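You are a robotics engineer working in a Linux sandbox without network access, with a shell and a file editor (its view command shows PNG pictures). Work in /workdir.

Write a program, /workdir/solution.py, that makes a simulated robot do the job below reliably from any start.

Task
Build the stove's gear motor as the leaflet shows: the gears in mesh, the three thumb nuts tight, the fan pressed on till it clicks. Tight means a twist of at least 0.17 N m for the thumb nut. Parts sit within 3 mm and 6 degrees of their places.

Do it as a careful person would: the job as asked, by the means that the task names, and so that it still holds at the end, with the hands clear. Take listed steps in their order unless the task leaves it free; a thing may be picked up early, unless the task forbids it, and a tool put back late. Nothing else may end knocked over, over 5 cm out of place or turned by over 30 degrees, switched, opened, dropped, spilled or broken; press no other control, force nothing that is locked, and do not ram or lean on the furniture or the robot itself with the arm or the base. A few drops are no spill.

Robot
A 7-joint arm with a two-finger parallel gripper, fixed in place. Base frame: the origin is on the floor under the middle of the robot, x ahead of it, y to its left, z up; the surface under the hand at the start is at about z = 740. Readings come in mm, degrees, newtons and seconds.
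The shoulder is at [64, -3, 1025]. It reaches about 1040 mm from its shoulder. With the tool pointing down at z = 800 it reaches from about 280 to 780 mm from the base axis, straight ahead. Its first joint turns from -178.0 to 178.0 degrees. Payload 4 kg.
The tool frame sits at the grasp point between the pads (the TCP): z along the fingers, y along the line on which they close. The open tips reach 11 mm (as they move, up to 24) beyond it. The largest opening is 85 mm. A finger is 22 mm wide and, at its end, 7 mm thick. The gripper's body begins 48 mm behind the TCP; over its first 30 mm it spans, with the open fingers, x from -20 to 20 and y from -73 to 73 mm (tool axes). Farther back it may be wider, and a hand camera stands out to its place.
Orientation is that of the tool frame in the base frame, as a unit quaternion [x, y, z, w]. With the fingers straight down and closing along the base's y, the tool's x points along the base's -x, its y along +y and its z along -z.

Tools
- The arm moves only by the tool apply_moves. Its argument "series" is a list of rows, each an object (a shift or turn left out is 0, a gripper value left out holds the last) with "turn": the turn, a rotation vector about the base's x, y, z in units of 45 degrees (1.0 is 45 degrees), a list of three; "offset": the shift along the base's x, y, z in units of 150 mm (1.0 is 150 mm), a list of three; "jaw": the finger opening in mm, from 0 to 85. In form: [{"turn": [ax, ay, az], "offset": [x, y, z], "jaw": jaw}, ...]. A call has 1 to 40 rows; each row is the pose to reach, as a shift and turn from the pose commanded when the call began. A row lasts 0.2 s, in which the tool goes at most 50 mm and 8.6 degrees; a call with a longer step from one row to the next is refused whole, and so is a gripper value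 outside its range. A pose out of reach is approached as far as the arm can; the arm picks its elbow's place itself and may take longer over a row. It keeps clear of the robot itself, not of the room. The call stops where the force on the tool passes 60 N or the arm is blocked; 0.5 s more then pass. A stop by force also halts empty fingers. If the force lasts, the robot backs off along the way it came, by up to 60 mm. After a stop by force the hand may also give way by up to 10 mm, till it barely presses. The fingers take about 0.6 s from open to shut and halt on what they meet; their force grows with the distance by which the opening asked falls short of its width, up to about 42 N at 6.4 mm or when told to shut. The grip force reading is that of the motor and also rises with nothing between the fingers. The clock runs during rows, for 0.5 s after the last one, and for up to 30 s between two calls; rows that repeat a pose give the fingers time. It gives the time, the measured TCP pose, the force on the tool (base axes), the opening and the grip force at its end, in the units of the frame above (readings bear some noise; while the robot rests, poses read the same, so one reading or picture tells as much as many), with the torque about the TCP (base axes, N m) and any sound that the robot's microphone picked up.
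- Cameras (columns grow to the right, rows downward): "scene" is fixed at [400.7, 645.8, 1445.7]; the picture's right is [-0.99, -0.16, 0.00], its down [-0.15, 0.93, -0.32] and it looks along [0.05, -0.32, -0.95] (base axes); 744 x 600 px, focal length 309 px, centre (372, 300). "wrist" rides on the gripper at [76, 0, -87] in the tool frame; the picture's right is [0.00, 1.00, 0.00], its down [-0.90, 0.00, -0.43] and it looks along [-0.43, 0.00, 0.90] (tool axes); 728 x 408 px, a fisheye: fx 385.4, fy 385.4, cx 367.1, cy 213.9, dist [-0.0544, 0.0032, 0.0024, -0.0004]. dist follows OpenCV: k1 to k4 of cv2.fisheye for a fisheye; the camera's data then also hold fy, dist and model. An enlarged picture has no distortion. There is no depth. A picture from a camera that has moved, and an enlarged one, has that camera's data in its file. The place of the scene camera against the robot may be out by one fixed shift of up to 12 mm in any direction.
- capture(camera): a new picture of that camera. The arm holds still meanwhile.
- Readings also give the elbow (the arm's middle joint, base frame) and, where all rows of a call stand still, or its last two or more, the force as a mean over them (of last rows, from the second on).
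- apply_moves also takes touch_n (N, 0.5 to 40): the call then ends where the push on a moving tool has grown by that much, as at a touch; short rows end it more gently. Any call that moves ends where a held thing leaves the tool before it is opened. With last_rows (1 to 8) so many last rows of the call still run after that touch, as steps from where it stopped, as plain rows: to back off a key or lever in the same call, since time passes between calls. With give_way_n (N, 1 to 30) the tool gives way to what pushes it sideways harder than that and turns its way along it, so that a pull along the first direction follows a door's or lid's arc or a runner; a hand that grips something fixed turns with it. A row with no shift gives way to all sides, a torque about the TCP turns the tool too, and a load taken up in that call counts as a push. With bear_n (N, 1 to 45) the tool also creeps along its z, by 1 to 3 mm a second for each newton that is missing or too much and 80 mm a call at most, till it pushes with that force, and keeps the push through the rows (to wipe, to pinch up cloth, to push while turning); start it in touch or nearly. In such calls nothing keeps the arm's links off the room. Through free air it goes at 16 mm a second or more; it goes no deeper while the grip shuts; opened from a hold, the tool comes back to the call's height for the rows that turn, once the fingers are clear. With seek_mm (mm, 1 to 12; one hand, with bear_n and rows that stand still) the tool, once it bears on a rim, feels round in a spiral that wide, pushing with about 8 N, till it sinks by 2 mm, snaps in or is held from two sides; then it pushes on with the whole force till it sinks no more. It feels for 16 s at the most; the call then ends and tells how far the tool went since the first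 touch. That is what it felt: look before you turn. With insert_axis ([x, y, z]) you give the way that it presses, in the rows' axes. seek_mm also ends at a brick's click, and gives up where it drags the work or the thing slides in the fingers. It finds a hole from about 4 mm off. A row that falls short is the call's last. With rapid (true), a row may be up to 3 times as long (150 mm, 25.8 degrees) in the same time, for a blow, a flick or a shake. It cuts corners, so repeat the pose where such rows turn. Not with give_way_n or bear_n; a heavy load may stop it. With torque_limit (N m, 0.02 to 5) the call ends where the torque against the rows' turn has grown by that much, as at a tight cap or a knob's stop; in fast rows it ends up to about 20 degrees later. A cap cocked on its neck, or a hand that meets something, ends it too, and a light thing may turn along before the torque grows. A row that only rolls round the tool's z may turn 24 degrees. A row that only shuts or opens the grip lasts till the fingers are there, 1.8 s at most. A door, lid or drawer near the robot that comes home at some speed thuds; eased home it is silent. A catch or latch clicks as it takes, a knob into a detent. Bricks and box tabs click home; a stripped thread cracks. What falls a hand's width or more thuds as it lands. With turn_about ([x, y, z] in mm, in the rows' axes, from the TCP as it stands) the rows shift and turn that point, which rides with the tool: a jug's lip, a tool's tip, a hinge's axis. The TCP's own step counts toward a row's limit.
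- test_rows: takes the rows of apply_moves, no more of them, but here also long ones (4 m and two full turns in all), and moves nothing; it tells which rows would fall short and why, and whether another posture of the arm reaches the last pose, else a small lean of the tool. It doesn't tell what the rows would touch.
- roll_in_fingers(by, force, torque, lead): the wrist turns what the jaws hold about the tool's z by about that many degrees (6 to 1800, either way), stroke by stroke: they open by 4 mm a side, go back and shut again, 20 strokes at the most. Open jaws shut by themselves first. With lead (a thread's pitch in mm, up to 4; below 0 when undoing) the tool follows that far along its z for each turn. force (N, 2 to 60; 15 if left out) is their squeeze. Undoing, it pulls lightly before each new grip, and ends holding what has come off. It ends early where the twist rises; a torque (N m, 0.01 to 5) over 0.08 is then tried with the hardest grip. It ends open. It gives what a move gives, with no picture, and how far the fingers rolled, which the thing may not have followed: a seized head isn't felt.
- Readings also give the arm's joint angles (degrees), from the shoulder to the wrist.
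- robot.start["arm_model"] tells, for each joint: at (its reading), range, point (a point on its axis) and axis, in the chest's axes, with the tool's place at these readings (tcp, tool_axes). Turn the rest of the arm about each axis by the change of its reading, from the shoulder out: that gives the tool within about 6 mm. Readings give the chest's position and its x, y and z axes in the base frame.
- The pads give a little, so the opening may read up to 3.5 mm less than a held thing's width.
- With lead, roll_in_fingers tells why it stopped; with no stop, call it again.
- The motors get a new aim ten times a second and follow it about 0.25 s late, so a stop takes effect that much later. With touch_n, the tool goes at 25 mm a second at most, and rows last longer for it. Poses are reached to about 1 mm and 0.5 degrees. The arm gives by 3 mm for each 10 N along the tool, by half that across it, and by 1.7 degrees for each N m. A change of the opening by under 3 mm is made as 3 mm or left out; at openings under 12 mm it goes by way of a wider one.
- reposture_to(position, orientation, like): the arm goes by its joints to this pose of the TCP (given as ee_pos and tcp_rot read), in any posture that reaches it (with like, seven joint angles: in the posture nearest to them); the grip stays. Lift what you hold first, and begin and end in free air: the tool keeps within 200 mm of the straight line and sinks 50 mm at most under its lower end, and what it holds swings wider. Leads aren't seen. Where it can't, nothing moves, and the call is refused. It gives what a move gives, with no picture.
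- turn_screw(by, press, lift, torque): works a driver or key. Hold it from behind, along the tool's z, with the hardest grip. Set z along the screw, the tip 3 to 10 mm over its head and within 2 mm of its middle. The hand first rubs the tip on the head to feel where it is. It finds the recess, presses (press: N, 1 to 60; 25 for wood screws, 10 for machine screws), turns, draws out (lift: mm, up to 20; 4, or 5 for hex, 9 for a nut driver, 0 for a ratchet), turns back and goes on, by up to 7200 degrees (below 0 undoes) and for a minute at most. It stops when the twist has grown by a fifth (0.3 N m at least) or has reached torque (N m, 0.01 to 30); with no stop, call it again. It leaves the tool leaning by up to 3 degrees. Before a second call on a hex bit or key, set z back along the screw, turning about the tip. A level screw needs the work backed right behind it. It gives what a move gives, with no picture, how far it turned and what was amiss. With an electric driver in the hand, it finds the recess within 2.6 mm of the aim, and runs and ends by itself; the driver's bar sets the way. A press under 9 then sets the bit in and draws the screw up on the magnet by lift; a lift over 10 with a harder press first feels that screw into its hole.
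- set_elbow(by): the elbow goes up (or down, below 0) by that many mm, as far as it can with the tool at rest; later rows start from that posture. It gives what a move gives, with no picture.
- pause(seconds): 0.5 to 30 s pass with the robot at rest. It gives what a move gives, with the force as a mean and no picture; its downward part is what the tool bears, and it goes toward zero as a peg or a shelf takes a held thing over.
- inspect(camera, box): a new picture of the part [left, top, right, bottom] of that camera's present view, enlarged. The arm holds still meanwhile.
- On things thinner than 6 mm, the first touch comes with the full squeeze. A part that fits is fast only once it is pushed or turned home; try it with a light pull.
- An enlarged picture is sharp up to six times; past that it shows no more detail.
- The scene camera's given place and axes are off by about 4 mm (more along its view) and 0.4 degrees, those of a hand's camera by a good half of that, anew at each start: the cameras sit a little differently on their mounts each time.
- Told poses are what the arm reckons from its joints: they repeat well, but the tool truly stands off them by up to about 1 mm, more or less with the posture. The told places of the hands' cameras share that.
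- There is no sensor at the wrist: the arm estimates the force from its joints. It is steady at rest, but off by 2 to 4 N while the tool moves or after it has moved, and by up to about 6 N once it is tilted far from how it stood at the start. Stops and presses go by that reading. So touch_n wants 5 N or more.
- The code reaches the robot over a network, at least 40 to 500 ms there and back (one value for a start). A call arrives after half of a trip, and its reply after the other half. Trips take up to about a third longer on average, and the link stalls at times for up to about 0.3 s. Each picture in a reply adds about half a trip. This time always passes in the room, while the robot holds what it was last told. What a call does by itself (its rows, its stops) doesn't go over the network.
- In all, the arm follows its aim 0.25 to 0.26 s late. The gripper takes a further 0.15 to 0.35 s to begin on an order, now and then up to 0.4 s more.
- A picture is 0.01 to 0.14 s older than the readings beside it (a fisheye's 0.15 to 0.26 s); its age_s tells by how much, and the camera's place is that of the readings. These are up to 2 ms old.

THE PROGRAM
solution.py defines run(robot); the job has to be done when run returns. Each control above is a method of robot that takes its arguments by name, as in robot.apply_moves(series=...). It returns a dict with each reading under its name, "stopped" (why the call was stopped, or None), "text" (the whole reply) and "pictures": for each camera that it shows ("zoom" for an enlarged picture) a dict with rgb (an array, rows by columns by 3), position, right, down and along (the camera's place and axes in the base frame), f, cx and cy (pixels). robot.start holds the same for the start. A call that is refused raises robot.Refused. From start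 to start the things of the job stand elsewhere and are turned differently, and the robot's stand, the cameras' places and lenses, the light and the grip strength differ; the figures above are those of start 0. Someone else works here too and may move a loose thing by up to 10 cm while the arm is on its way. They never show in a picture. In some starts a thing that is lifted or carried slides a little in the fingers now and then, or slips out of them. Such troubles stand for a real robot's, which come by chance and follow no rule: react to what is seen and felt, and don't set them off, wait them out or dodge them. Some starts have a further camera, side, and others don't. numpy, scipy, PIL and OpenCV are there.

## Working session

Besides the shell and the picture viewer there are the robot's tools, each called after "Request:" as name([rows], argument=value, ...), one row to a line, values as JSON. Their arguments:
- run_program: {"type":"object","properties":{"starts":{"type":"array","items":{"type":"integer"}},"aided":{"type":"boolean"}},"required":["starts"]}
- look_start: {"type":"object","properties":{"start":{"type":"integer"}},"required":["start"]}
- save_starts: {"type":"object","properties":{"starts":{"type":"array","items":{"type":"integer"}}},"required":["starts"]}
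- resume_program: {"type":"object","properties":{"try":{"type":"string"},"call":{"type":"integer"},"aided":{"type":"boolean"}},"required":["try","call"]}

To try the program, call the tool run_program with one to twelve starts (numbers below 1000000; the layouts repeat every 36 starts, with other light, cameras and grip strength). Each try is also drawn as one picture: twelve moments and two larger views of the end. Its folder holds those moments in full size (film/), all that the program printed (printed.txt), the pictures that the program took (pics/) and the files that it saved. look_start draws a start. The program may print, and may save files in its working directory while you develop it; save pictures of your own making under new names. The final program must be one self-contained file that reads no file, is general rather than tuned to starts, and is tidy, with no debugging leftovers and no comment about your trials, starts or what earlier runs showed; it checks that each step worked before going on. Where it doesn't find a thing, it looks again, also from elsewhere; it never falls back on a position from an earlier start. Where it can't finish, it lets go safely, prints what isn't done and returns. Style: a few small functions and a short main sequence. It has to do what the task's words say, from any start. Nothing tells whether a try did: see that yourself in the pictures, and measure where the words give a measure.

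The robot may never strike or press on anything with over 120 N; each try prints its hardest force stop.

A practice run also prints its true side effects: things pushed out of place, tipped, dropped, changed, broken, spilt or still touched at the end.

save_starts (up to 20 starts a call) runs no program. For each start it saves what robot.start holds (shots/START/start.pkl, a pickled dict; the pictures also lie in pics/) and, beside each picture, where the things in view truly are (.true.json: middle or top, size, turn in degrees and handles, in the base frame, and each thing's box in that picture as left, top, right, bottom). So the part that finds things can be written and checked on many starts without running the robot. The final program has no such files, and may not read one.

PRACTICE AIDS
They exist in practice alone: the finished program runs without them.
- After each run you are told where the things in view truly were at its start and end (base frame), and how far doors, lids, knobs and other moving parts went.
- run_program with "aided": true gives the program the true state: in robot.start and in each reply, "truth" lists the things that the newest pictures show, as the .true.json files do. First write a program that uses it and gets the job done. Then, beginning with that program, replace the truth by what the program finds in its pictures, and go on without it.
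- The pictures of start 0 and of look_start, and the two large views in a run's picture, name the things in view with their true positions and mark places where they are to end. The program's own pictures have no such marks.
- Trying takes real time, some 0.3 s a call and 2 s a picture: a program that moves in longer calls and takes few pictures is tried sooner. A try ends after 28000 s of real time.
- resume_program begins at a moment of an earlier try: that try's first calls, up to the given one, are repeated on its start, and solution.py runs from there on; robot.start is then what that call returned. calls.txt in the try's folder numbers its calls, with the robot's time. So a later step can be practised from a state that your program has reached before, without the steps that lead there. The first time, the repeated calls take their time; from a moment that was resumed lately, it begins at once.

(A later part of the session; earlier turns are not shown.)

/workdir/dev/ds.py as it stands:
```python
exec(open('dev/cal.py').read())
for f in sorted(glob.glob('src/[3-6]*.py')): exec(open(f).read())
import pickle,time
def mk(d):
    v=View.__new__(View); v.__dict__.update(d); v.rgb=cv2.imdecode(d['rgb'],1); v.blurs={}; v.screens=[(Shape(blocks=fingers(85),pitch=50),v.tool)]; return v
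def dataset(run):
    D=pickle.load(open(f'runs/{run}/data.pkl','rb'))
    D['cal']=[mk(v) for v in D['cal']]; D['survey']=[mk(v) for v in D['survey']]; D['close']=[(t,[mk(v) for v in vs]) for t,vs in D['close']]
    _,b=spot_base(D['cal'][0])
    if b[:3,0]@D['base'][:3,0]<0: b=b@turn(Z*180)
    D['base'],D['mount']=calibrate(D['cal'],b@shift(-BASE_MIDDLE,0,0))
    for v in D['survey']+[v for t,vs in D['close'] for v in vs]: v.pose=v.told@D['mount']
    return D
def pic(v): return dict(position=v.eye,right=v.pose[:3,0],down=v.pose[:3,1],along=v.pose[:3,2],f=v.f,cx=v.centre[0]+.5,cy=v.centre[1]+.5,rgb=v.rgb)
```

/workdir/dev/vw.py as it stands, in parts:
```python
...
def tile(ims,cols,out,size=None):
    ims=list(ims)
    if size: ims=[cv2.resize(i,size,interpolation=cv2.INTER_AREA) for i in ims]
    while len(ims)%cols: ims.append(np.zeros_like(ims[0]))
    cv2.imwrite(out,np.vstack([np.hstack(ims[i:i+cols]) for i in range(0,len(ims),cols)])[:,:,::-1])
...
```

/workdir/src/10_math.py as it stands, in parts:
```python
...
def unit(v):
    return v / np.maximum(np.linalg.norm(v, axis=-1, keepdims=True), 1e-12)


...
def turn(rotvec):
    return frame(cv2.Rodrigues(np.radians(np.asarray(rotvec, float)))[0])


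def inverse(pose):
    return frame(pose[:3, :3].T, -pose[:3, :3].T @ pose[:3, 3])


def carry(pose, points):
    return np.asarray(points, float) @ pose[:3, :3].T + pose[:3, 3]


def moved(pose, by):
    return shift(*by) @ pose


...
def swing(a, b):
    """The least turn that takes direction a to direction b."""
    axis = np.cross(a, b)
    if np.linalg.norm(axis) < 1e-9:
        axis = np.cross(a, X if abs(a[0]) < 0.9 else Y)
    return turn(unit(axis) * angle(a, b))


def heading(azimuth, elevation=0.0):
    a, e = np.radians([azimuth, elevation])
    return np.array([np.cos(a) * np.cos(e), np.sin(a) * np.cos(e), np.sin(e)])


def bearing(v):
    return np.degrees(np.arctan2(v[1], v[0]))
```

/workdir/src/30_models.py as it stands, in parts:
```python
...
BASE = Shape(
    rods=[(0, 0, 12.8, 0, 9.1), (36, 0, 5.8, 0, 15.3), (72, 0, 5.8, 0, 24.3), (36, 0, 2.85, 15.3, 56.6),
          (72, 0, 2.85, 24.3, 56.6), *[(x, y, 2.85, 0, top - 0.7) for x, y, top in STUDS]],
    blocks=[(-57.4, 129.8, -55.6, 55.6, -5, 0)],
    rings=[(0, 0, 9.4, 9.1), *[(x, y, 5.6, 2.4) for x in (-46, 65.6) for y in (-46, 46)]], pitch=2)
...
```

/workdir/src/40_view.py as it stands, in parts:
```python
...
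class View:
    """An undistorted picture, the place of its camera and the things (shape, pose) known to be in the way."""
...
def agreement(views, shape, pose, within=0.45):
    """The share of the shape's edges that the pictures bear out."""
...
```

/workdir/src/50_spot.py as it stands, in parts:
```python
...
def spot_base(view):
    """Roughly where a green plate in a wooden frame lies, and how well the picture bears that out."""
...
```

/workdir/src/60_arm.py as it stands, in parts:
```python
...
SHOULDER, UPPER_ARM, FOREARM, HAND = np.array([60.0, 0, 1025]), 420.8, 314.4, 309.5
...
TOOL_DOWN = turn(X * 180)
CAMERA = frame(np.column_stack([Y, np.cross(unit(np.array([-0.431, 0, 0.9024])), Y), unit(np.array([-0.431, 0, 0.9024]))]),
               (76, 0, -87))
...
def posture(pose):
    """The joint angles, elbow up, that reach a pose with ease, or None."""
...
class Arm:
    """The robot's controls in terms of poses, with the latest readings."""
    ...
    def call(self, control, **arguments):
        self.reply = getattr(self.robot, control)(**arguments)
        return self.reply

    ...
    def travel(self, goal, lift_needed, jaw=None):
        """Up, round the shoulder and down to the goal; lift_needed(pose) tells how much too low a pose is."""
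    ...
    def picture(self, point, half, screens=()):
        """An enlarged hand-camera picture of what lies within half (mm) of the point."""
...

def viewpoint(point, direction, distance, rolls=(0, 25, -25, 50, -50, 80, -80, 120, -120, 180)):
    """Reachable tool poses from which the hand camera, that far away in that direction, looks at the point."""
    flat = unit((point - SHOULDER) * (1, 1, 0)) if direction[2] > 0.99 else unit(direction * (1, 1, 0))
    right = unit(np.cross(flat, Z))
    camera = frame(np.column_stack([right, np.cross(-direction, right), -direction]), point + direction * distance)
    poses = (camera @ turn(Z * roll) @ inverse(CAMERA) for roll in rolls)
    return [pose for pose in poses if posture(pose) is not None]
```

View /workdir/view/a.png

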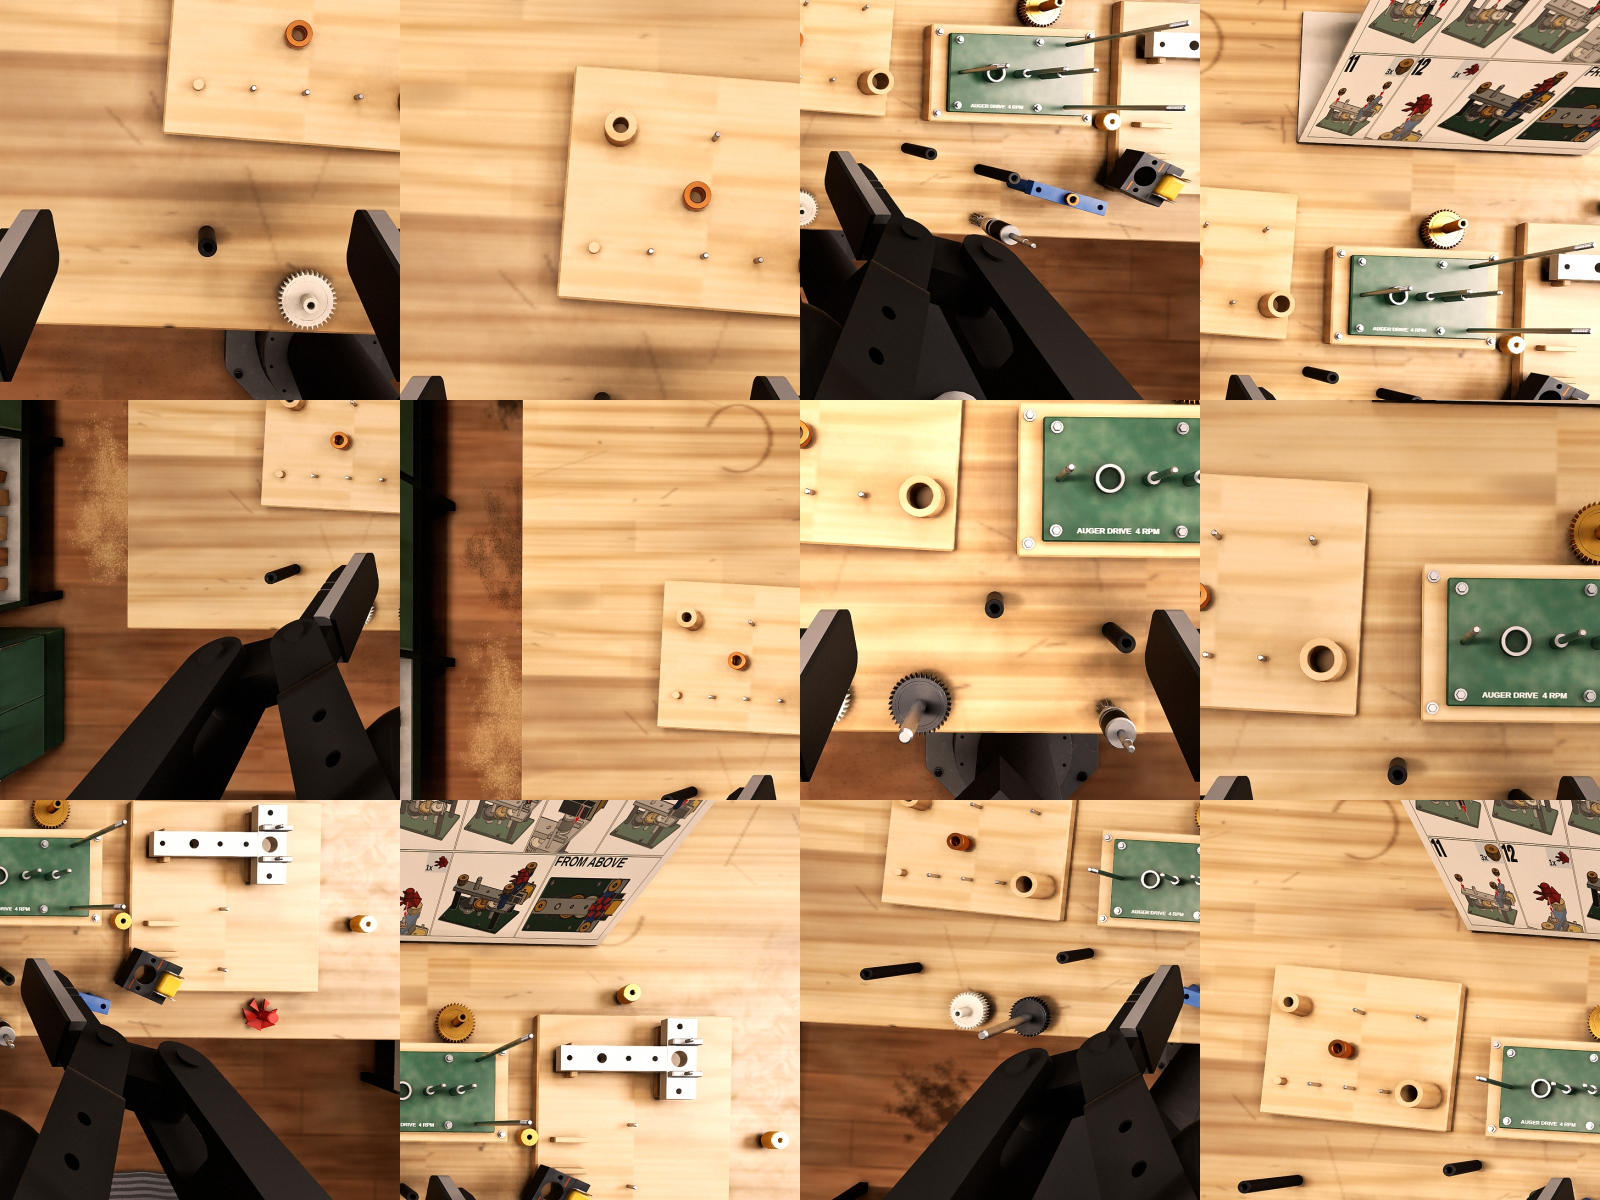

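```bash
cd /workdir; python - <<'E'
import re
s=open('src/60_arm.py').read()
i=s.index('def viewpoint')
s=s[:i]+'''def viewpoints(point, direction, distance):
    """Reachable tool poses from which the hand camera, that far away in that direction, has the point in clear view."""
    camera = moved(swing(Z, -direction), point + direction * distance)
    poses = (camera @ turn(Z * roll) @ turn(X * -9) @ inverse(CAMERA) for roll in range(0, 360, 10))
    return [pose for pose in poses if posture(pose) is not None]
'''
open('src/60_arm.py','w').write(s)
E
cat > dev/d2.py <<'E'

import pickle
def low(pose): return 925+ (0 if np.hypot(*(pose[:2,3]-(60,0)))<620 else 60)-pose[2,3]
def run(robot):
    arm=Arm(robot); data={'truth':robot.start['truth'],'survey':[],'close':[],'cal':[]}
    sc=View(robot.start['pictures']['scene'])
    score,base=spot_base(sc)
    if carry(inverse(base),SHOULDER)[1]>0: base=base@turn(Z*180)
    mid=base[:3,3]; az=bearing(mid-SHOULDER)
    home=moved(turn(Z*az)@TOOL_DOWN,SHOULDER*(1,1,0)+heading(az)*430+Z*1040)
    try: arm.call('reposture_to',position=home[:3,3].tolist(),orientation=Rotation.from_matrix(home[:3,:3]).as_quat().tolist(),like=posture(home).tolist())
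    except robot.Refused as e: print('refused',e)
    seen={}
    for d,el,dist in ((0,72,310),(100,55,300),(-100,55,300),(165,50,300)):
        ps=viewpoints(mid+Z*30,heading(az+d,el),dist)
        if not ps: print('no cal',d); continue
        pose=min(ps,key=lambda p:p[2,2]+abs(posture(p)[6])/400)
        arm.travel(pose,low); data['cal'].append(arm.picture(mid+Z*30,115))
    for y,xs in ((-135,(-400,-135,135,400)),(100,(400,135,-135,-400))):
        for x in xs:
            p=carry(base,(x,y,-10))
            for side in ((-1,1) if y<0 else (1,-1)):
                for back in np.arange(0,.8,.1):
                    out=unit((p-SHOULDER)*(1,1,0))
                    ps=[q for q in viewpoints(p,unit(Z+.34*side*base[:3,0]+(0.1-back)*out*(1 if np.hypot(*p[:2])>520 else -1)),400) if q[:3,1]@base[:3,0]>.9]
                    if ps: break
                else: print('none',x,y,side); continue
                pose=max(ps,key=lambda q:-abs(q[:3,1]@base[:3,1]))
                arm.travel(pose,low); data['survey'].append(arm.picture(p,165))
    def plain(v):
        d=dict(v.__dict__); d['screens']=None; d['rgb']=cv2.imencode('.png',v.rgb)[1]; d['blurs']={}; return d
    data['cal']=[plain(v) for v in data['cal']]; data['survey']=[plain(v) for v in data['survey']]; data['base']=base
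    pickle.dump(data,open('data.pkl','wb')); print(arm.reply['time'],len(data['survey']))
E
python - <<'E'
import glob,pickle
for f in sorted(glob.glob('/workdir/src/*.py')): exec(open(f).read())
p=np.array([400,300,750.])
b=turn(Z*-45)
ps=viewpoints(p,Z,400)
for q in ps: print(np.round(posture(q)),np.round(q[:3,1],2), np.round(carry(inverse(q@CAMERA),p)))
E
```

```text
[  52.   35.    0.   61.   10.   98. -142.] [-1.  0. -0.] [  0. -63. 395.]
[  50.   37.    0.   57.    8.  101. -150.] [-0.98  0.17 -0.  ] [  0. -63. 395.]
[  48.   39.    0.   54.    6.  103. -157.] [-0.94  0.34 -0.  ] [  0. -63. 395.]
[ 34.  38.   0.  54.  -7. 102. 155.] [-0.17  0.98 -0.  ] [ -0. -63. 395.]
[ 32.  36.   0.  58.  -9. 100. 147.] [-0.  1. -0.] [  0. -63. 395.]
[ 30.  34.   0.  62. -11.  97. 140.] [0.17 0.98 0.  ] [  0. -63. 395.]
[ 28.  32.   0.  66. -12.  93. 132.] [0.34 0.94 0.  ] [  0. -63. 395.]
[ 27.  29.   0.  71. -14.  90. 124.] [0.5  0.87 0.  ] [ -0. -63. 395.]
[ 26.  26.   0.  75. -15.  86. 116.] [0.64 0.77 0.  ] [ -0. -63. 395.]
[ 25.  23.   0.  80. -16.  82. 108.] [0.77 0.64 0.  ] [ -0. -63. 395.]
[ 24.  20.   0.  85. -17.  78. 100.] [0.87 0.5  0.  ] [ -0. -63. 395.]
[ 24.  17.   0.  89. -17.  74.  91.] [0.94 0.34 0.  ] [  0. -63. 395.]
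[ 25.  14.   0.  93. -17.  70.  81.] [0.98 0.17 0.  ] [  0. -63. 395.]
[ 26.  11.   0.  97. -16.  66.  70.] [1. 0. 0.] [  0. -63. 395.]
[ 28.   8.   0. 100. -15.  62.  58.] [ 0.98 -0.17  0.  ] [  0. -63. 395.]
[ 30.   6.   0. 103. -12.  59.  45.] [ 0.94 -0.34  0.  ] [ -0. -63. 395.]
[ 34.   4.   0. 105.  -9.  56.  30.] [ 0.87 -0.5   0.  ] [ -0. -63. 395.]
[ 38.   3.   0. 106.  -4.  55.  14.] [ 0.77 -0.64  0.  ] [ -0. -63. 395.]
[ 42.   3.   0. 106.   1.  54.  -2.] [ 0.64 -0.77  0.  ] [ -0. -63. 395.]
[ 46.   3.   0. 106.   6.  55. -19.] [ 0.5  -0.87  0.  ] [  0. -63. 395.]
[ 50.   5.   0. 105.  10.  57. -34.] [ 0.34 -0.94  0.  ] [  0. -63. 395.]
[ 53.   6.   0. 102.  13.  60. -49.] [ 0.17 -0.98  0.  ] [  0. -63. 395.]
[ 56.   9.   0. 100.  15.  63. -62.] [ 0. -1.  0.] [  0. -63. 395.]
[ 58.  12.   0.  96.  17.  67. -73.] [-0.17 -0.98 -0.  ] [  0. -63. 395.]
[ 59.  14.   0.  92.  17.  71. -84.] [-0.34 -0.94 -0.  ] [  0. -63. 395.]
[ 59.  18.   0.  88.  17.  75. -93.] [-0.5  -0.87 -0.  ] [  0. -63. 395.]
[  59.   21.    0.   83.   17.   79. -102.] [-0.64 -0.77 -0.  ] [  0. -63. 395.]
[  58.   24.    0.   79.   16.   83. -111.] [-0.77 -0.64 -0.  ] [  0. -63. 395.]
[  57.   27.    0.   74.   15.   87. -119.] [-0.87 -0.5  -0.  ] [  0. -63. 395.]
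[  56.   30.    0.   69.   13.   91. -127.] [-0.94 -0.34 -0.  ] [  0. -63. 395.]
[  54.   32.    0.   65.   12.   94. -134.] [-0.98 -0.17 -0.  ] [  0. -63. 395.]
```

```bash
cd /workdir; python - <<'E'
s=open('dev/d2.py').read()
s=s.replace("for back in np.arange(0,.8,.1):","for back in sorted(np.arange(-.8,.8,.1),key=abs):").replace("(0.1-back)*out*(1 if np.hypot(*p[:2])>520 else -1)","back*out")
open('dev/d2.py','w').write(s)
E
cat src/[1-6]*.py dev/d2.py > solution.py; python -c "import solution"
```

```text
(no output)
```

Request:
run_program(starts=[0,2,4,7,10,13,21,22,27,29,31,35], aided=true)

```text
start 0: the program ran to its end; ended at 74 s after 51 calls; force stops 0; side effects: none; picture: runs/011_start0/film.png
truly, at the start (base frame, mm): flanged bush middle [263.0, 374.0, 747.0], turned 112.0 degrees; output gear middle [175.0, 378.0, 781.0], turned 134.0 degrees; brass gear middle [323.0, 721.0, 758.0], turned 163.0 degrees; nylon gear middle [385.0, 445.0, 765.0], turned -110.0 degrees; spacer sleeve middle [83.0, 494.0, 765.0], turned 73.0 degrees; spacer sleeve middle [214.0, 566.0, 777.0], turned -122.0 degrees; spacer sleeve middle [370.0, 308.0, 765.0], turned 66.0 degrees; motor rotor middle [315.0, 192.0, 780.0], turned -169.0 degrees; top plate middle [736.0, 238.0, 775.0], turned -45.0 degrees; motor coil middle [543.0, 82.0, 758.0], turned 42.0 degrees; bearing bridge middle [649.0, 333.0, 759.0], turned 127.0 degrees; thumb nut middle [823.0, 124.0, 759.0], turned 111.0 degrees; thumb nut middle [512.0, 147.0, 750.0], turned 149.0 degrees; thumb nut middle [638.0, -110.0, 747.0], turned 135.0 degrees; cooling fan middle [786.0, 55.0, 762.0], turned 92.0 degrees; peg board middle [283.0, 545.0, 761.0], turned -54.0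 degrees
truly, at the end (base frame, mm): flanged bush middle [263.0, 374.0, 747.0], turned 112.0 degrees; output gear middle [175.0, 378.0, 781.0], turned 134.0 degrees; brass gear middle [323.0, 721.0, 758.0], turned 163.0 degrees; nylon gear middle [385.0, 445.0, 765.0], turned -110.0 degrees; spacer sleeve middle [83.0, 494.0, 765.0], turned 73.0 degrees; spacer sleeve middle [214.0, 566.0, 777.0], turned -122.0 degrees; spacer sleeve middle [370.0, 308.0, 765.0], turned 66.0 degrees; motor rotor middle [315.0, 192.0, 780.0], turned -169.0 degrees; top plate middle [736.0, 238.0, 775.0], turned -45.0 degrees; motor coil middle [543.0, 82.0, 758.0], turned 42.0 degrees; bearing bridge middle [649.0, 333.0, 759.0], turned 127.0 degrees; thumb nut middle [823.0, 124.0, 759.0], turned 111.0 degrees; thumb nut middle [512.0, 147.0, 750.0], turned 149.0 degrees; thumb nut middle [638.0, -110.0, 747.0], turned 135.0 degrees; cooling fan middle [786.0, 55.0, 762.0], turned 92.0 degrees; peg board middle [283.0, 545.0, 761.0], turned -54.0 degrees
73.5 16

start 2: the program ran to its end; ended at 68 s after 46 calls; force stops 0; side effects: none; picture: runs/011_start2/film.png
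truly, at the start (base frame, mm): flanged bush middle [208.0, 407.0, 759.0], turned -82.0 degrees; output gear middle [307.0, 652.0, 781.0], turned -125.0 degrees; brass gear middle [73.0, 593.0, 758.0], turned -62.0 degrees; nylon gear middle [551.0, 436.0, 753.0], turned -94.0 degrees; spacer sleeve middle [269.0, 327.0, 765.0], turned -50.0 degrees; spacer sleeve middle [375.0, 293.0, 765.0], turned 160.0 degrees; spacer sleeve middle [194.0, 694.0, 765.0], turned 92.0 degrees; motor rotor middle [227.0, 494.0, 792.0], turned 45.0 degrees; top plate middle [687.0, 172.0, 775.0], turned -45.0 degrees; motor coil middle [379.0, 199.0, 754.0], turned 39.0 degrees; bearing bridge middle [587.0, 269.0, 759.0], turned 159.0 degrees; thumb nut middle [749.0, -22.0, 750.0], turned 20.0 degrees; thumb nut middle [647.0, -151.0, 747.0], turned 21.0 degrees; thumb nut middle [670.0, -13.0, 759.0], turned -163.0 degrees; cooling fan middle [807.0, 43.0, 760.0], turned 106.0 degrees; peg board middle [237.0, 513.0, 761.0], turned -45.0 degrees
truly, at the end (base frame, mm): flanged bush middle [208.0, 407.0, 759.0], turned -82.0 degrees; output gear middle [307.0, 652.0, 781.0], turned -125.0 degrees; brass gear middle [73.0, 593.0, 758.0], turned -62.0 degrees; nylon gear middle [551.0, 436.0, 753.0], turned -94.0 degrees; spacer sleeve middle [269.0, 327.0, 765.0], turned -50.0 degrees; spacer sleeve middle [375.0, 293.0, 765.0], turned 160.0 degrees; spacer sleeve middle [194.0, 694.0, 765.0], turned 92.0 degrees; motor rotor middle [227.0, 494.0, 792.0], turned 45.0 degrees; top plate middle [687.0, 172.0, 775.0], turned -45.0 degrees; motor coil middle [379.0, 199.0, 754.0], turned 39.0 degrees; bearing bridge middle [587.0, 269.0, 759.0], turned 159.0 degrees; thumb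 nut middle [749.0, -22.0, 750.0], turned 20.0 degrees; thumb nut middle [647.0, -151.0, 747.0], turned 21.0 degrees; thumb nut middle [670.0, -13.0, 759.0], turned -163.0 degrees; cooling fan middle [807.0, 43.0, 760.0], turned 106.0 degrees; peg board middle [237.0, 513.0, 761.0], turned -45.0 degrees
68.3 16

start 4: the program ran to its end; ended at 75 s after 46 calls; force stops 0; side effects: none; picture: runs/011_start4/film.png
truly, at the start (base frame, mm): flanged bush middle [565.0, 29.0, 747.0], turned 121.0 degrees; output gear middle [565.0, -304.0, 792.0], turned 106.0 degrees; brass gear middle [767.0, -108.0, 758.0], turned 105.0 degrees; nylon gear middle [699.0, -265.0, 753.0], turned -39.0 degrees; spacer sleeve middle [395.0, -118.0, 765.0], turned -40.0 degrees; spacer sleeve middle [492.0, -51.0, 765.0], turned 91.0 degrees; spacer sleeve middle [348.0, -280.0, 765.0], turned 14.0 degrees; motor rotor middle [373.0, -168.0, 780.0], turned -58.0 degrees; top plate middle [222.0, -674.0, 775.0], turned -144.0 degrees; motor coil middle [449.0, -489.0, 761.0], turned -37.0 degrees; bearing bridge middle [252.0, -294.0, 759.0], turned -107.0 degrees; thumb nut middle [154.0, -439.0, 747.0], turned -166.0 degrees; thumb nut middle [62.0, -726.0, 759.0], turned 156.0 degrees; thumb nut middle [59.0, -447.0, 747.0], turned -15.0 degrees; cooling fan middle [-17.0, -598.0, 762.0], turned 93.0 degrees
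truly, at the end (base frame, mm): flanged bush middle [565.0, 29.0, 747.0], turned 121.0 degrees; output gear middle [565.0, -304.0, 792.0], turned 106.0 degrees; brass gear middle [767.0, -108.0, 758.0], turned 105.0 degrees; nylon gear middle [699.0, -265.0, 753.0], turned -39.0 degrees; spacer sleeve middle [395.0, -118.0, 765.0], turned -40.0 degrees; spacer sleeve middle [492.0, -51.0, 765.0], turned 91.0 degrees; spacer sleeve middle [348.0, -280.0, 765.0], turned 14.0 degrees; motor rotor middle [373.0, -168.0, 780.0], turned -58.0 degrees; top plate middle [222.0, -674.0, 775.0], turned -144.0 degrees; motor coil middle [449.0, -489.0, 761.0], turned -37.0 degrees; bearing bridge middle [252.0, -294.0, 759.0], turned -107.0 degrees; thumb nut middle [154.0, -439.0, 747.0], turned -166.0 degrees; thumb nut middle [62.0, -726.0, 759.0], turned 156.0 degrees; peg board middle [584.0, -154.0, 761.0], turned -135.0 degrees
74.3 16

start 7: the program ran to its end; ended at 80 s after 50 calls; force stops 0; side effects: none; picture: runs/011_start7/film.png
truly, at the start (base frame, mm): flanged bush middle [479.0, -44.0, 751.0], turned 12.0 degrees; output gear middle [417.0, 15.0, 781.0], turned 160.0 degrees; brass gear middle [706.0, 160.0, 759.0], turned -177.0 degrees; nylon gear middle [626.0, -59.0, 760.0], turned 73.0 degrees; spacer sleeve middle [698.0, 221.0, 765.0], turned -40.0 degrees; spacer sleeve middle [710.0, 41.0, 765.0], turned -160.0 degrees; spacer sleeve middle [566.0, 67.0, 777.0], turned 178.0 degrees; motor rotor middle [589.0, 157.0, 792.0], turned -117.0 degrees; top plate middle [715.0, -505.0, 775.0], turned -91.0 degrees; motor coil middle [559.0, -390.0, 763.0], turned 76.0 degrees; bearing bridge middle [699.0, -234.0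, 759.0], turned -178.0 degrees; thumb nut middle [397.0, -397.0, 747.0], turned 34.0 degrees; thumb nut middle [423.0, -585.0, 747.0], turned 131.0 degrees; thumb nut middle [625.0, -525.0, 759.0], turned 30.0 degrees; cooling fan middle [476.0, -696.0, 750.0], turned 56.0 degrees
truly, at the end (base frame, mm): flanged bush middle [479.0, -44.0, 751.0], turned 12.0 degrees; output gear middle [417.0, 15.0, 781.0], turned 160.0 degrees; brass gear middle [706.0, 160.0, 759.0], turned -177.0 degrees; nylon gear middle [626.0, -59.0, 760.0], turned 73.0 degrees; spacer sleeve middle [698.0, 221.0, 765.0], turned -40.0 degrees; spacer sleeve middle [710.0, 41.0, 765.0], turned -160.0 degrees; spacer sleeve middle [566.0, 67.0, 777.0], turned 178.0 degrees; motor rotor middle [589.0, 157.0, 792.0], turned -117.0 degrees; top plate middle [715.0, -505.0, 775.0], turned -91.0 degrees; motor coil middle [559.0, -390.0, 763.0], turned 76.0 degrees; bearing bridge middle [699.0, -234.0, 759.0], turned -178.0 degrees; thumb nut middle [397.0, -397.0, 747.0], turned 34.0 degrees; thumb nut middle [423.0, -585.0, 747.0], turned 131.0 degrees; thumb nut middle [625.0, -525.0, 759.0], turned 30.0 degrees; cooling fan middle [476.0, -696.0, 750.0], turned 56.0 degrees; peg board middle [580.0, 95.0, 761.0], turned -90.0 degrees
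79.9 16

start 10: the program ran to its end; ended at 74 s after 46 calls; force stops 0; side effects: none; picture: runs/011_start10/film.png
truly, at the start (base frame, mm): flanged bush middle [146.0, 494.0, 747.0], turned 102.0 degrees; output gear middle [387.0, 281.0, 781.0], turned -65.0 degrees; brass gear middle [470.0, 495.0, 770.0], turned 62.0 degrees; nylon gear middle [483.0, 209.0, 753.0], turned -4.0 degrees; spacer sleeve middle [178.0, 438.0, 765.0], turned 63.0 degrees; spacer sleeve middle [409.0, 176.0, 765.0], turned 126.0 degrees; spacer sleeve middle [326.0, 493.0, 777.0], turned 45.0 degrees; motor rotor middle [233.0, 337.0, 780.0], turned 118.0 degrees; top plate middle [857.0, 161.0, 775.0], turned -54.0 degrees; motor coil middle [617.0, 116.0, 758.0], turned -104.0 degrees; bearing bridge middle [834.0, -122.0, 750.0], turned -90.0 degrees; thumb nut middle [640.0, -63.0, 747.0], turned 161.0 degrees; thumb nut middle [826.0, 48.0, 759.0], turned -177.0 degrees; thumb nut middle [708.0, 131.0, 759.0], turned -131.0 degrees; cooling fan middle [921.0, -24.0, 757.0], turned -174.0 degrees; peg board middle [362.0, 473.0, 761.0], turned -39.0 degrees
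truly, at the end (base frame, mm): flanged bush middle [146.0, 494.0, 747.0], turned 102.0 degrees; output gear middle [387.0, 281.0, 781.0], turned -65.0 degrees; brass gear middle [470.0, 495.0, 770.0], turned 62.0 degrees; nylon gear middle [483.0, 209.0, 753.0], turned -4.0 degrees; spacer sleeve middle [178.0, 438.0, 765.0], turned 63.0 degrees; spacer sleeve middle [409.0, 176.0, 765.0], turned 126.0 degrees; spacer sleeve middle [326.0, 493.0, 777.0], turned 45.0 degrees; motor rotor middle [233.0, 337.0, 780.0], turned 118.0 degrees; top plate middle [857.0, 161.0, 775.0], turned -54.0 degrees; motor coil middle [617.0, 116.0, 758.0], turned -104.0 degrees; bearing bridge middle [834.0, -122.0, 750.0], turned -90.0 degrees; thumb nut middle [640.0, -63.0, 747.0], turned 161.0 degrees; thumb nut middle [826.0, 48.0, 759.0], turned -177.0 degrees; thumb nut middle [708.0, 131.0, 759.0], turned -131.0 degrees; cooling fan middle [921.0, -24.0, 757.0], turned -174.0 degrees; peg board middle [362.0, 473.0, 761.0], turned -39.0 degrees
73.3 16

start 13: the program ran to its end; ended at 75 s after 50 calls; force stops 0; side effects: none; picture: runs/011_start13/film.png
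truly, at the start (base frame, mm): flanged bush middle [327.0, 393.0, 759.0], turned -77.0 degrees; output gear middle [500.0, 347.0, 781.0], turned 67.0 degrees; brass gear middle [430.0, 272.0, 759.0], turned 131.0 degrees; nylon gear middle [457.0, 61.0, 753.0], turned 170.0 degrees; spacer sleeve middle [262.0, 311.0, 765.0], turned -88.0 degrees; spacer sleeve middle [551.0, 425.0, 748.0], turned -51.0 degrees; spacer sleeve middle [461.0, 446.0, 777.0], turned -120.0 degrees; motor rotor middle [363.0, 197.0, 780.0], turned 69.0 degrees; top plate middle [826.0, -10.0, 775.0], turned -54.0 degrees; motor coil middle [714.0, 261.0, 754.0], turned -138.0 degrees; bearing bridge middle [596.0, 21.0, 759.0], turned -172.0 degrees; thumb nut middle [899.0, 100.0, 747.0], turned 68.0 degrees; thumb nut middle [646.0, -148.0, 747.0], turned -20.0 degrees; thumb nut middle [845.0, -218.0, 752.0], turned -82.0 degrees; cooling fan middle [898.0, -147.0, 762.0], turned -115.0 degrees; peg board middle [373.0, 428.0, 761.0], turned -49.0 degrees
truly, at the end (base frame, mm): flanged bush middle [327.0, 393.0, 759.0], turned -77.0 degrees; output gear middle [500.0, 347.0, 781.0], turned 67.0 degrees; brass gear middle [430.0, 272.0, 759.0], turned 131.0 degrees; nylon gear middle [457.0, 61.0, 753.0], turned 170.0 degrees; spacer sleeve middle [262.0, 311.0, 765.0], turned -88.0 degrees; spacer sleeve middle [551.0, 425.0, 748.0], turned -51.0 degrees; spacer sleeve middle [461.0, 446.0, 777.0], turned -120.0 degrees; motor rotor middle [363.0, 197.0, 780.0], turned 69.0 degrees; top plate middle [826.0, -10.0, 775.0], turned -54.0 degrees; motor coil middle [714.0, 261.0, 754.0], turned -138.0 degrees; bearing bridge middle [596.0, 21.0, 759.0], turned -172.0 degrees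; thumb nut middle [899.0, 100.0, 747.0], turned 68.0 degrees; thumb nut middle [646.0, -148.0, 747.0], turned -20.0 degrees; thumb nut middle [845.0, -218.0, 752.0], turned -82.0 degrees; cooling fan middle [898.0, -147.0, 762.0], turned -115.0 degrees; peg board middle [373.0, 428.0, 761.0], turned -49.0 degrees
74.3 16

start 21: the program ran to its end; ended at 86 s after 52 calls; force stops 0; side effects: none; picture: runs/011_start21/film.png
truly, at the start (base frame, mm): flanged bush middle [341.0, 182.0, 747.0], turned 104.0 degrees; output gear middle [607.0, 25.0, 778.0], turned 82.0 degrees; brass gear middle [468.0, 371.0, 758.0], turned -100.0 degrees; nylon gear middle [647.0, -71.0, 753.0], turned 1.0 degrees; spacer sleeve middle [387.0, -4.0, 765.0], turned -16.0 degrees; spacer sleeve middle [575.0, 360.0, 765.0], turned -55.0 degrees; spacer sleeve middle [630.0, 125.0, 765.0], turned 61.0 degrees; motor rotor middle [291.0, 123.0, 780.0], turned 72.0 degrees; top plate middle [546.0, -373.0, 775.0], turned -90.0 degrees; motor coil middle [415.0, -430.0, 766.0], turned 140.0 degrees; bearing bridge middle [622.0, -171.0, 759.0], turned -38.0 degrees; thumb nut middle [345.0, -234.0, 747.0], turned 68.0 degrees; thumb nut middle [354.0, -325.0, 759.0], turned 176.0 degrees; thumb nut middle [500.0, -222.0, 750.0], turned -33.0 degrees; cooling fan middle [400.0, -593.0, 750.0], turned -140.0 degrees; peg board middle [488.0, 176.0, 761.0], turned -93.0 degrees
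truly, at the end (base frame, mm): flanged bush middle [341.0, 182.0, 747.0], turned 104.0 degrees; output gear middle [607.0, 25.0, 778.0], turned 82.0 degrees; brass gear middle [468.0, 371.0, 758.0], turned -100.0 degrees; nylon gear middle [647.0, -71.0, 753.0], turned 1.0 degrees; spacer sleeve middle [387.0, -4.0, 765.0], turned -16.0 degrees; spacer sleeve middle [575.0, 360.0, 765.0], turned -55.0 degrees; spacer sleeve middle [630.0, 125.0, 765.0], turned 61.0 degrees; motor rotor middle [291.0, 123.0, 780.0], turned 72.0 degrees; top plate middle [546.0, -373.0, 775.0], turned -90.0 degrees; motor coil middle [415.0, -430.0, 766.0], turned 140.0 degrees; bearing bridge middle [622.0, -171.0, 759.0], turned -38.0 degrees; thumb nut middle [345.0, -234.0, 747.0], turned 68.0 degrees; thumb nut middle [354.0, -325.0, 759.0], turned 176.0 degrees; thumb nut middle [500.0, -222.0, 750.0], turned -33.0 degrees; cooling fan middle [400.0, -593.0, 750.0], turned -140.0 degrees; peg board middle [488.0, 176.0, 761.0], turned -93.0 degrees
85.2 16

start 22: the program ran to its end; ended at 78 s after 51 calls; force stops 0; side effects: none; picture: runs/011_start22/film.png
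truly, at the start (base frame, mm): output gear middle [213.0, 578.0, 792.0], turned 70.0 degrees; brass gear middle [102.0, 669.0, 759.0], turned 148.0 degrees; nylon gear middle [286.0, 332.0, 753.0], turned -83.0 degrees; spacer sleeve middle [292.0, 612.0, 777.0], turned 157.0 degrees; spacer sleeve middle [353.0, 302.0, 765.0], turned -158.0 degrees; spacer sleeve middle [46.0, 597.0, 765.0], turned 96.0 degrees; motor rotor middle [280.0, 702.0, 780.0], turned 3.0 degrees; top plate middle [681.0, 264.0, 775.0], turned -44.0 degrees; motor coil middle [345.0, 411.0, 766.0], turned -146.0 degrees; bearing bridge middle [521.0, 77.0, 759.0], turned -105.0 degrees; thumb nut middle [581.0, -10.0, 747.0], turned 152.0 degrees; thumb nut middle [802.0, 163.0, 759.0], turned -14.0 degrees; thumb nut middle [730.0, 336.0, 747.0], turned -116.0 degrees; cooling fan middle [697.0, -51.0, 750.0], turned 25.0 degrees; peg board middle [237.0, 583.0, 761.0], turned -45.0 degrees
truly, at the end (base frame, mm): flanged bush middle [333.0, 675.0, 747.0], turned -113.0 degrees; output gear middle [213.0, 578.0, 792.0], turned 70.0 degrees; brass gear middle [102.0, 669.0, 759.0], turned 148.0 degrees; nylon gear middle [286.0, 332.0, 753.0], turned -83.0 degrees; spacer sleeve middle [292.0, 612.0, 777.0], turned 157.0 degrees; spacer sleeve middle [353.0, 302.0, 765.0], turned -158.0 degrees; spacer sleeve middle [46.0, 597.0, 765.0], turned 96.0 degrees; motor rotor middle [280.0, 702.0, 780.0], turned 3.0 degrees; top plate middle [681.0, 264.0, 775.0], turned -44.0 degrees; motor coil middle [345.0, 411.0, 766.0], turned -146.0 degrees; bearing bridge middle [521.0, 77.0, 759.0], turned -105.0 degrees; thumb nut middle [581.0, -10.0, 747.0], turned 152.0 degrees; thumb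 nut middle [802.0, 163.0, 759.0], turned -14.0 degrees; thumb nut middle [730.0, 336.0, 747.0], turned -116.0 degrees; cooling fan middle [697.0, -51.0, 750.0], turned 25.0 degrees; peg board middle [237.0, 583.0, 761.0], turned -45.0 degrees
77.7 16

start 27: the program ran to its end; ended at 82 s after 48 calls; force stops 0; side effects: none; picture: runs/011_start27/film.png
truly, at the start (base frame, mm): flanged bush middle [176.0, 478.0, 747.0], turned -42.0 degrees; output gear middle [532.0, 453.0, 781.0], turned -16.0 degrees; brass gear middle [412.0, 589.0, 758.0], turned 35.0 degrees; nylon gear middle [447.0, 133.0, 753.0], turned 98.0 degrees; spacer sleeve middle [359.0, 648.0, 748.0], turned 130.0 degrees; spacer sleeve middle [308.0, 247.0, 765.0], turned -26.0 degrees; spacer sleeve middle [426.0, 344.0, 758.0], turned 34.0 degrees; motor rotor middle [445.0, 419.0, 792.0], turned -49.0 degrees; top plate middle [795.0, 129.0, 775.0], turned -43.0 degrees; motor coil middle [587.0, -7.0, 758.0], turned -90.0 degrees; bearing bridge middle [677.0, 267.0, 759.0], turned 7.0 degrees; thumb nut middle [750.0, -141.0, 747.0], turned -152.0 degrees; thumb nut middle [670.0, -63.0, 747.0], turned -53.0 degrees; thumb nut middle [557.0, 92.0, 747.0], turned 14.0 degrees; cooling fan middle [883.0, 25.0, 762.0], turned 55.0 degrees
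truly, at the end (base frame, mm): flanged bush middle [176.0, 478.0, 747.0], turned -42.0 degrees; output gear middle [532.0, 453.0, 781.0], turned -16.0 degrees; brass gear middle [412.0, 589.0, 758.0], turned 35.0 degrees; nylon gear middle [447.0, 133.0, 753.0], turned 98.0 degrees; spacer sleeve middle [359.0, 648.0, 748.0], turned 130.0 degrees; spacer sleeve middle [308.0, 247.0, 765.0], turned -26.0 degrees; spacer sleeve middle [426.0, 344.0, 758.0], turned 34.0 degrees; motor rotor middle [445.0, 419.0, 792.0], turned -49.0 degrees; top plate middle [795.0, 129.0, 775.0], turned -43.0 degrees; motor coil middle [587.0, -7.0, 758.0], turned -90.0 degrees; bearing bridge middle [677.0, 267.0, 759.0], turned 7.0 degrees; thumb nut middle [750.0, -141.0, 747.0], turned -152.0 degrees; thumb nut middle [670.0, -63.0, 747.0], turned -53.0 degrees; thumb nut middle [557.0, 92.0, 747.0], turned 14.0 degrees; cooling fan middle [883.0, 25.0, 762.0], turned 55.0 degrees; peg board middle [336.0, 471.0, 761.0], turned -51.0 degrees
81.6 16

start 29: the program ran to its end; ended at 72 s after 47 calls; force stops 0; side effects: none; picture: runs/011_start29/film.png
truly, at the start (base frame, mm): flanged bush middle [311.0, 565.0, 747.0], turned 57.0 degrees; output gear middle [276.0, 716.0, 759.0], turned -135.0 degrees; brass gear middle [252.0, 369.0, 758.0], turned -129.0 degrees; nylon gear middle [575.0, 445.0, 753.0], turned 94.0 degrees; spacer sleeve middle [296.0, 436.0, 765.0], turned 4.0 degrees; spacer sleeve middle [230.0, 423.0, 748.0], turned 28.0 degrees; spacer sleeve middle [186.0, 494.0, 777.0], turned -60.0 degrees; motor rotor middle [352.0, 679.0, 780.0], turned 35.0 degrees; top plate middle [693.0, 228.0, 775.0], turned -47.0 degrees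; motor coil middle [447.0, 190.0, 754.0], turned -131.0 degrees; bearing bridge middle [322.0, 274.0, 759.0], turned -125.0 degrees; thumb nut middle [783.0, 106.0, 759.0], turned -134.0 degrees; thumb nut middle [731.0, 42.0, 759.0], turned 79.0 degrees; thumb nut middle [768.0, 7.0, 747.0], turned 10.0 degrees; cooling fan middle [588.0, -17.0, 750.0], turned -177.0 degrees; parts board middle [662.0, 156.0, 752.0], turned -47.0 degrees
truly, at the end (base frame, mm): flanged bush middle [311.0, 565.0, 747.0], turned 57.0 degrees; output gear middle [276.0, 716.0, 759.0], turned -135.0 degrees; brass gear middle [252.0, 369.0, 758.0], turned -129.0 degrees; nylon gear middle [575.0, 445.0, 753.0], turned 94.0 degrees; spacer sleeve middle [296.0, 436.0, 765.0], turned 4.0 degrees; spacer sleeve middle [230.0, 423.0, 748.0], turned 28.0 degrees; spacer sleeve middle [186.0, 494.0, 777.0], turned -60.0 degrees; motor rotor middle [352.0, 679.0, 780.0], turned 35.0 degrees; top plate middle [693.0, 228.0, 775.0], turned -47.0 degrees; motor coil middle [447.0, 190.0, 754.0], turned -131.0 degrees; bearing bridge middle [322.0, 274.0, 759.0], turned -125.0 degrees; thumb nut middle [783.0, 106.0, 759.0], turned -134.0 degrees; thumb nut middle [731.0, 42.0, 759.0], turned 79.0 degrees; thumb nut middle [768.0, 7.0, 747.0], turned 10.0 degrees; cooling fan middle [588.0, -17.0, 750.0], turned -177.0 degrees; peg board middle [165.0, 577.0, 761.0], turned -60.0 degrees
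71.6 16

start 31: the program ran to its end; ended at 80 s after 48 calls; force stops 0; side effects: none; picture: runs/011_start31/film.png
truly, at the start (base frame, mm): flanged bush middle [617.0, 245.0, 759.0], turned -164.0 degrees; output gear middle [634.0, 347.0, 792.0], turned -78.0 degrees; brass gear middle [314.0, -31.0, 758.0], turned 156.0 degrees; nylon gear middle [627.0, 13.0, 753.0], turned -5.0 degrees; spacer sleeve middle [334.0, 64.0, 765.0], turned 83.0 degrees; spacer sleeve middle [430.0, 257.0, 777.0], turned 132.0 degrees; spacer sleeve middle [353.0, 138.0, 765.0], turned 155.0 degrees; motor rotor middle [316.0, -149.0, 780.0], turned -63.0 degrees; top plate middle [597.0, -340.0, 775.0], turned -88.0 degrees; motor coil middle [456.0, -177.0, 763.0], turned -168.0 degrees; bearing bridge middle [478.0, -521.0, 766.0], turned -13.0 degrees; thumb nut middle [308.0, -417.0, 747.0], turned -167.0 degrees; thumb nut middle [553.0, -469.0, 759.0], turned -33.0 degrees; thumb nut middle [296.0, -494.0, 747.0], turned 112.0 degrees; cooling fan middle [307.0, -334.0, 750.0], turned -112.0 degrees; peg board middle [527.0, 256.0, 761.0], turned -92.0 degrees
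truly, at the end (base frame, mm): flanged bush middle [617.0, 245.0, 759.0], turned -164.0 degrees; output gear middle [634.0, 347.0, 792.0], turned -78.0 degrees; brass gear middle [314.0, -31.0, 758.0], turned 156.0 degrees; nylon gear middle [627.0, 13.0, 753.0], turned -5.0 degrees; spacer sleeve middle [334.0, 64.0, 765.0], turned 83.0 degrees; spacer sleeve middle [430.0, 257.0, 777.0], turned 132.0 degrees; spacer sleeve middle [353.0, 138.0, 765.0], turned 155.0 degrees; motor rotor middle [316.0, -149.0, 780.0], turned -63.0 degrees; top plate middle [597.0, -340.0, 775.0], turned -88.0 degrees; motor coil middle [456.0, -177.0, 763.0], turned -168.0 degrees; bearing bridge middle [478.0, -521.0, 766.0], turned -13.0 degrees; thumb nut middle [308.0, -417.0, 747.0], turned -167.0 degrees; thumb nut middle [553.0, -469.0, 759.0], turned -33.0 degrees; thumb nut middle [296.0, -494.0, 747.0], turned 112.0 degrees; cooling fan middle [307.0, -334.0, 750.0], turned -112.0 degrees; peg board middle [527.0, 256.0, 761.0], turned -92.0 degrees
80.1 16

start 35: the program ran to its end; ended at 88 s after 48 calls; force stops 0; side effects: none; picture: runs/011_start35/film.png
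truly, at the start (base frame, mm): flanged bush middle [313.0, 651.0, 747.0], turned 0.0 degrees; output gear middle [497.0, 468.0, 781.0], turned -32.0 degrees; brass gear middle [248.0, 522.0, 770.0], turned 82.0 degrees; nylon gear middle [175.0, 348.0, 753.0], turned -159.0 degrees; spacer sleeve middle [145.0, 596.0, 777.0], turned 83.0 degrees; spacer sleeve middle [122.0, 504.0, 777.0], turned 56.0 degrees; spacer sleeve middle [363.0, 304.0, 765.0], turned 45.0 degrees; motor rotor middle [356.0, 167.0, 780.0], turned -139.0 degrees; top plate middle [735.0, 98.0, 775.0], turned -43.0 degrees; motor coil middle [634.0, 280.0, 762.0], turned -30.0 degrees; bearing bridge middle [516.0, 67.0, 766.0], turned 100.0 degrees; thumb nut middle [825.0, 162.0, 747.0], turned -10.0 degrees; thumb nut middle [834.0, -7.0, 759.0], turned -15.0 degrees; thumb nut middle [631.0, -158.0, 747.0], turned 86.0 degrees; cooling fan middle [773.0, -103.0, 762.0], turned 24.0 degrees
truly, at the end (base frame, mm): flanged bush middle [313.0, 651.0, 747.0], turned 0.0 degrees; output gear middle [497.0, 468.0, 781.0], turned -32.0 degrees; brass gear middle [248.0, 522.0, 770.0], turned 82.0 degrees; nylon gear middle [175.0, 348.0, 753.0], turned -159.0 degrees; spacer sleeve middle [145.0, 596.0, 777.0], turned 83.0 degrees; spacer sleeve middle [122.0, 504.0, 777.0], turned 56.0 degrees; spacer sleeve middle [363.0, 304.0, 765.0], turned 45.0 degrees; motor rotor middle [356.0, 167.0, 780.0], turned -139.0 degrees; top plate middle [735.0, 98.0, 775.0], turned -43.0 degrees; motor coil middle [634.0, 280.0, 762.0], turned -30.0 degrees; bearing bridge middle [516.0, 67.0, 766.0], turned 100.0 degrees; thumb nut middle [825.0, 162.0, 747.0], turned -10.0 degrees; thumb nut middle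 [834.0, -7.0, 759.0], turned -15.0 degrees; thumb nut middle [631.0, -158.0, 747.0], turned 86.0 degrees; cooling fan middle [773.0, -103.0, 762.0], turned 24.0 degrees; peg board middle [245.0, 519.0, 761.0], turned -46.0 degrees
87.8 16
```

```bash
cd /workdir
cat > dev/t3.py <<'E'
exec(open('dev/ds.py').read())
D=dataset('011_start'+sys.argv[1])
print([round(agreement([v],BASE,D['base']),2) for v in D['cal']])
tile([v.rgb for v in D['survey']],4,'view/a.png',(420,420))
E
python dev/t3.py 29
```

```text
[np.float64(0.58), np.float64(0.7), np.float64(0.59), np.float64(0.67)]
```

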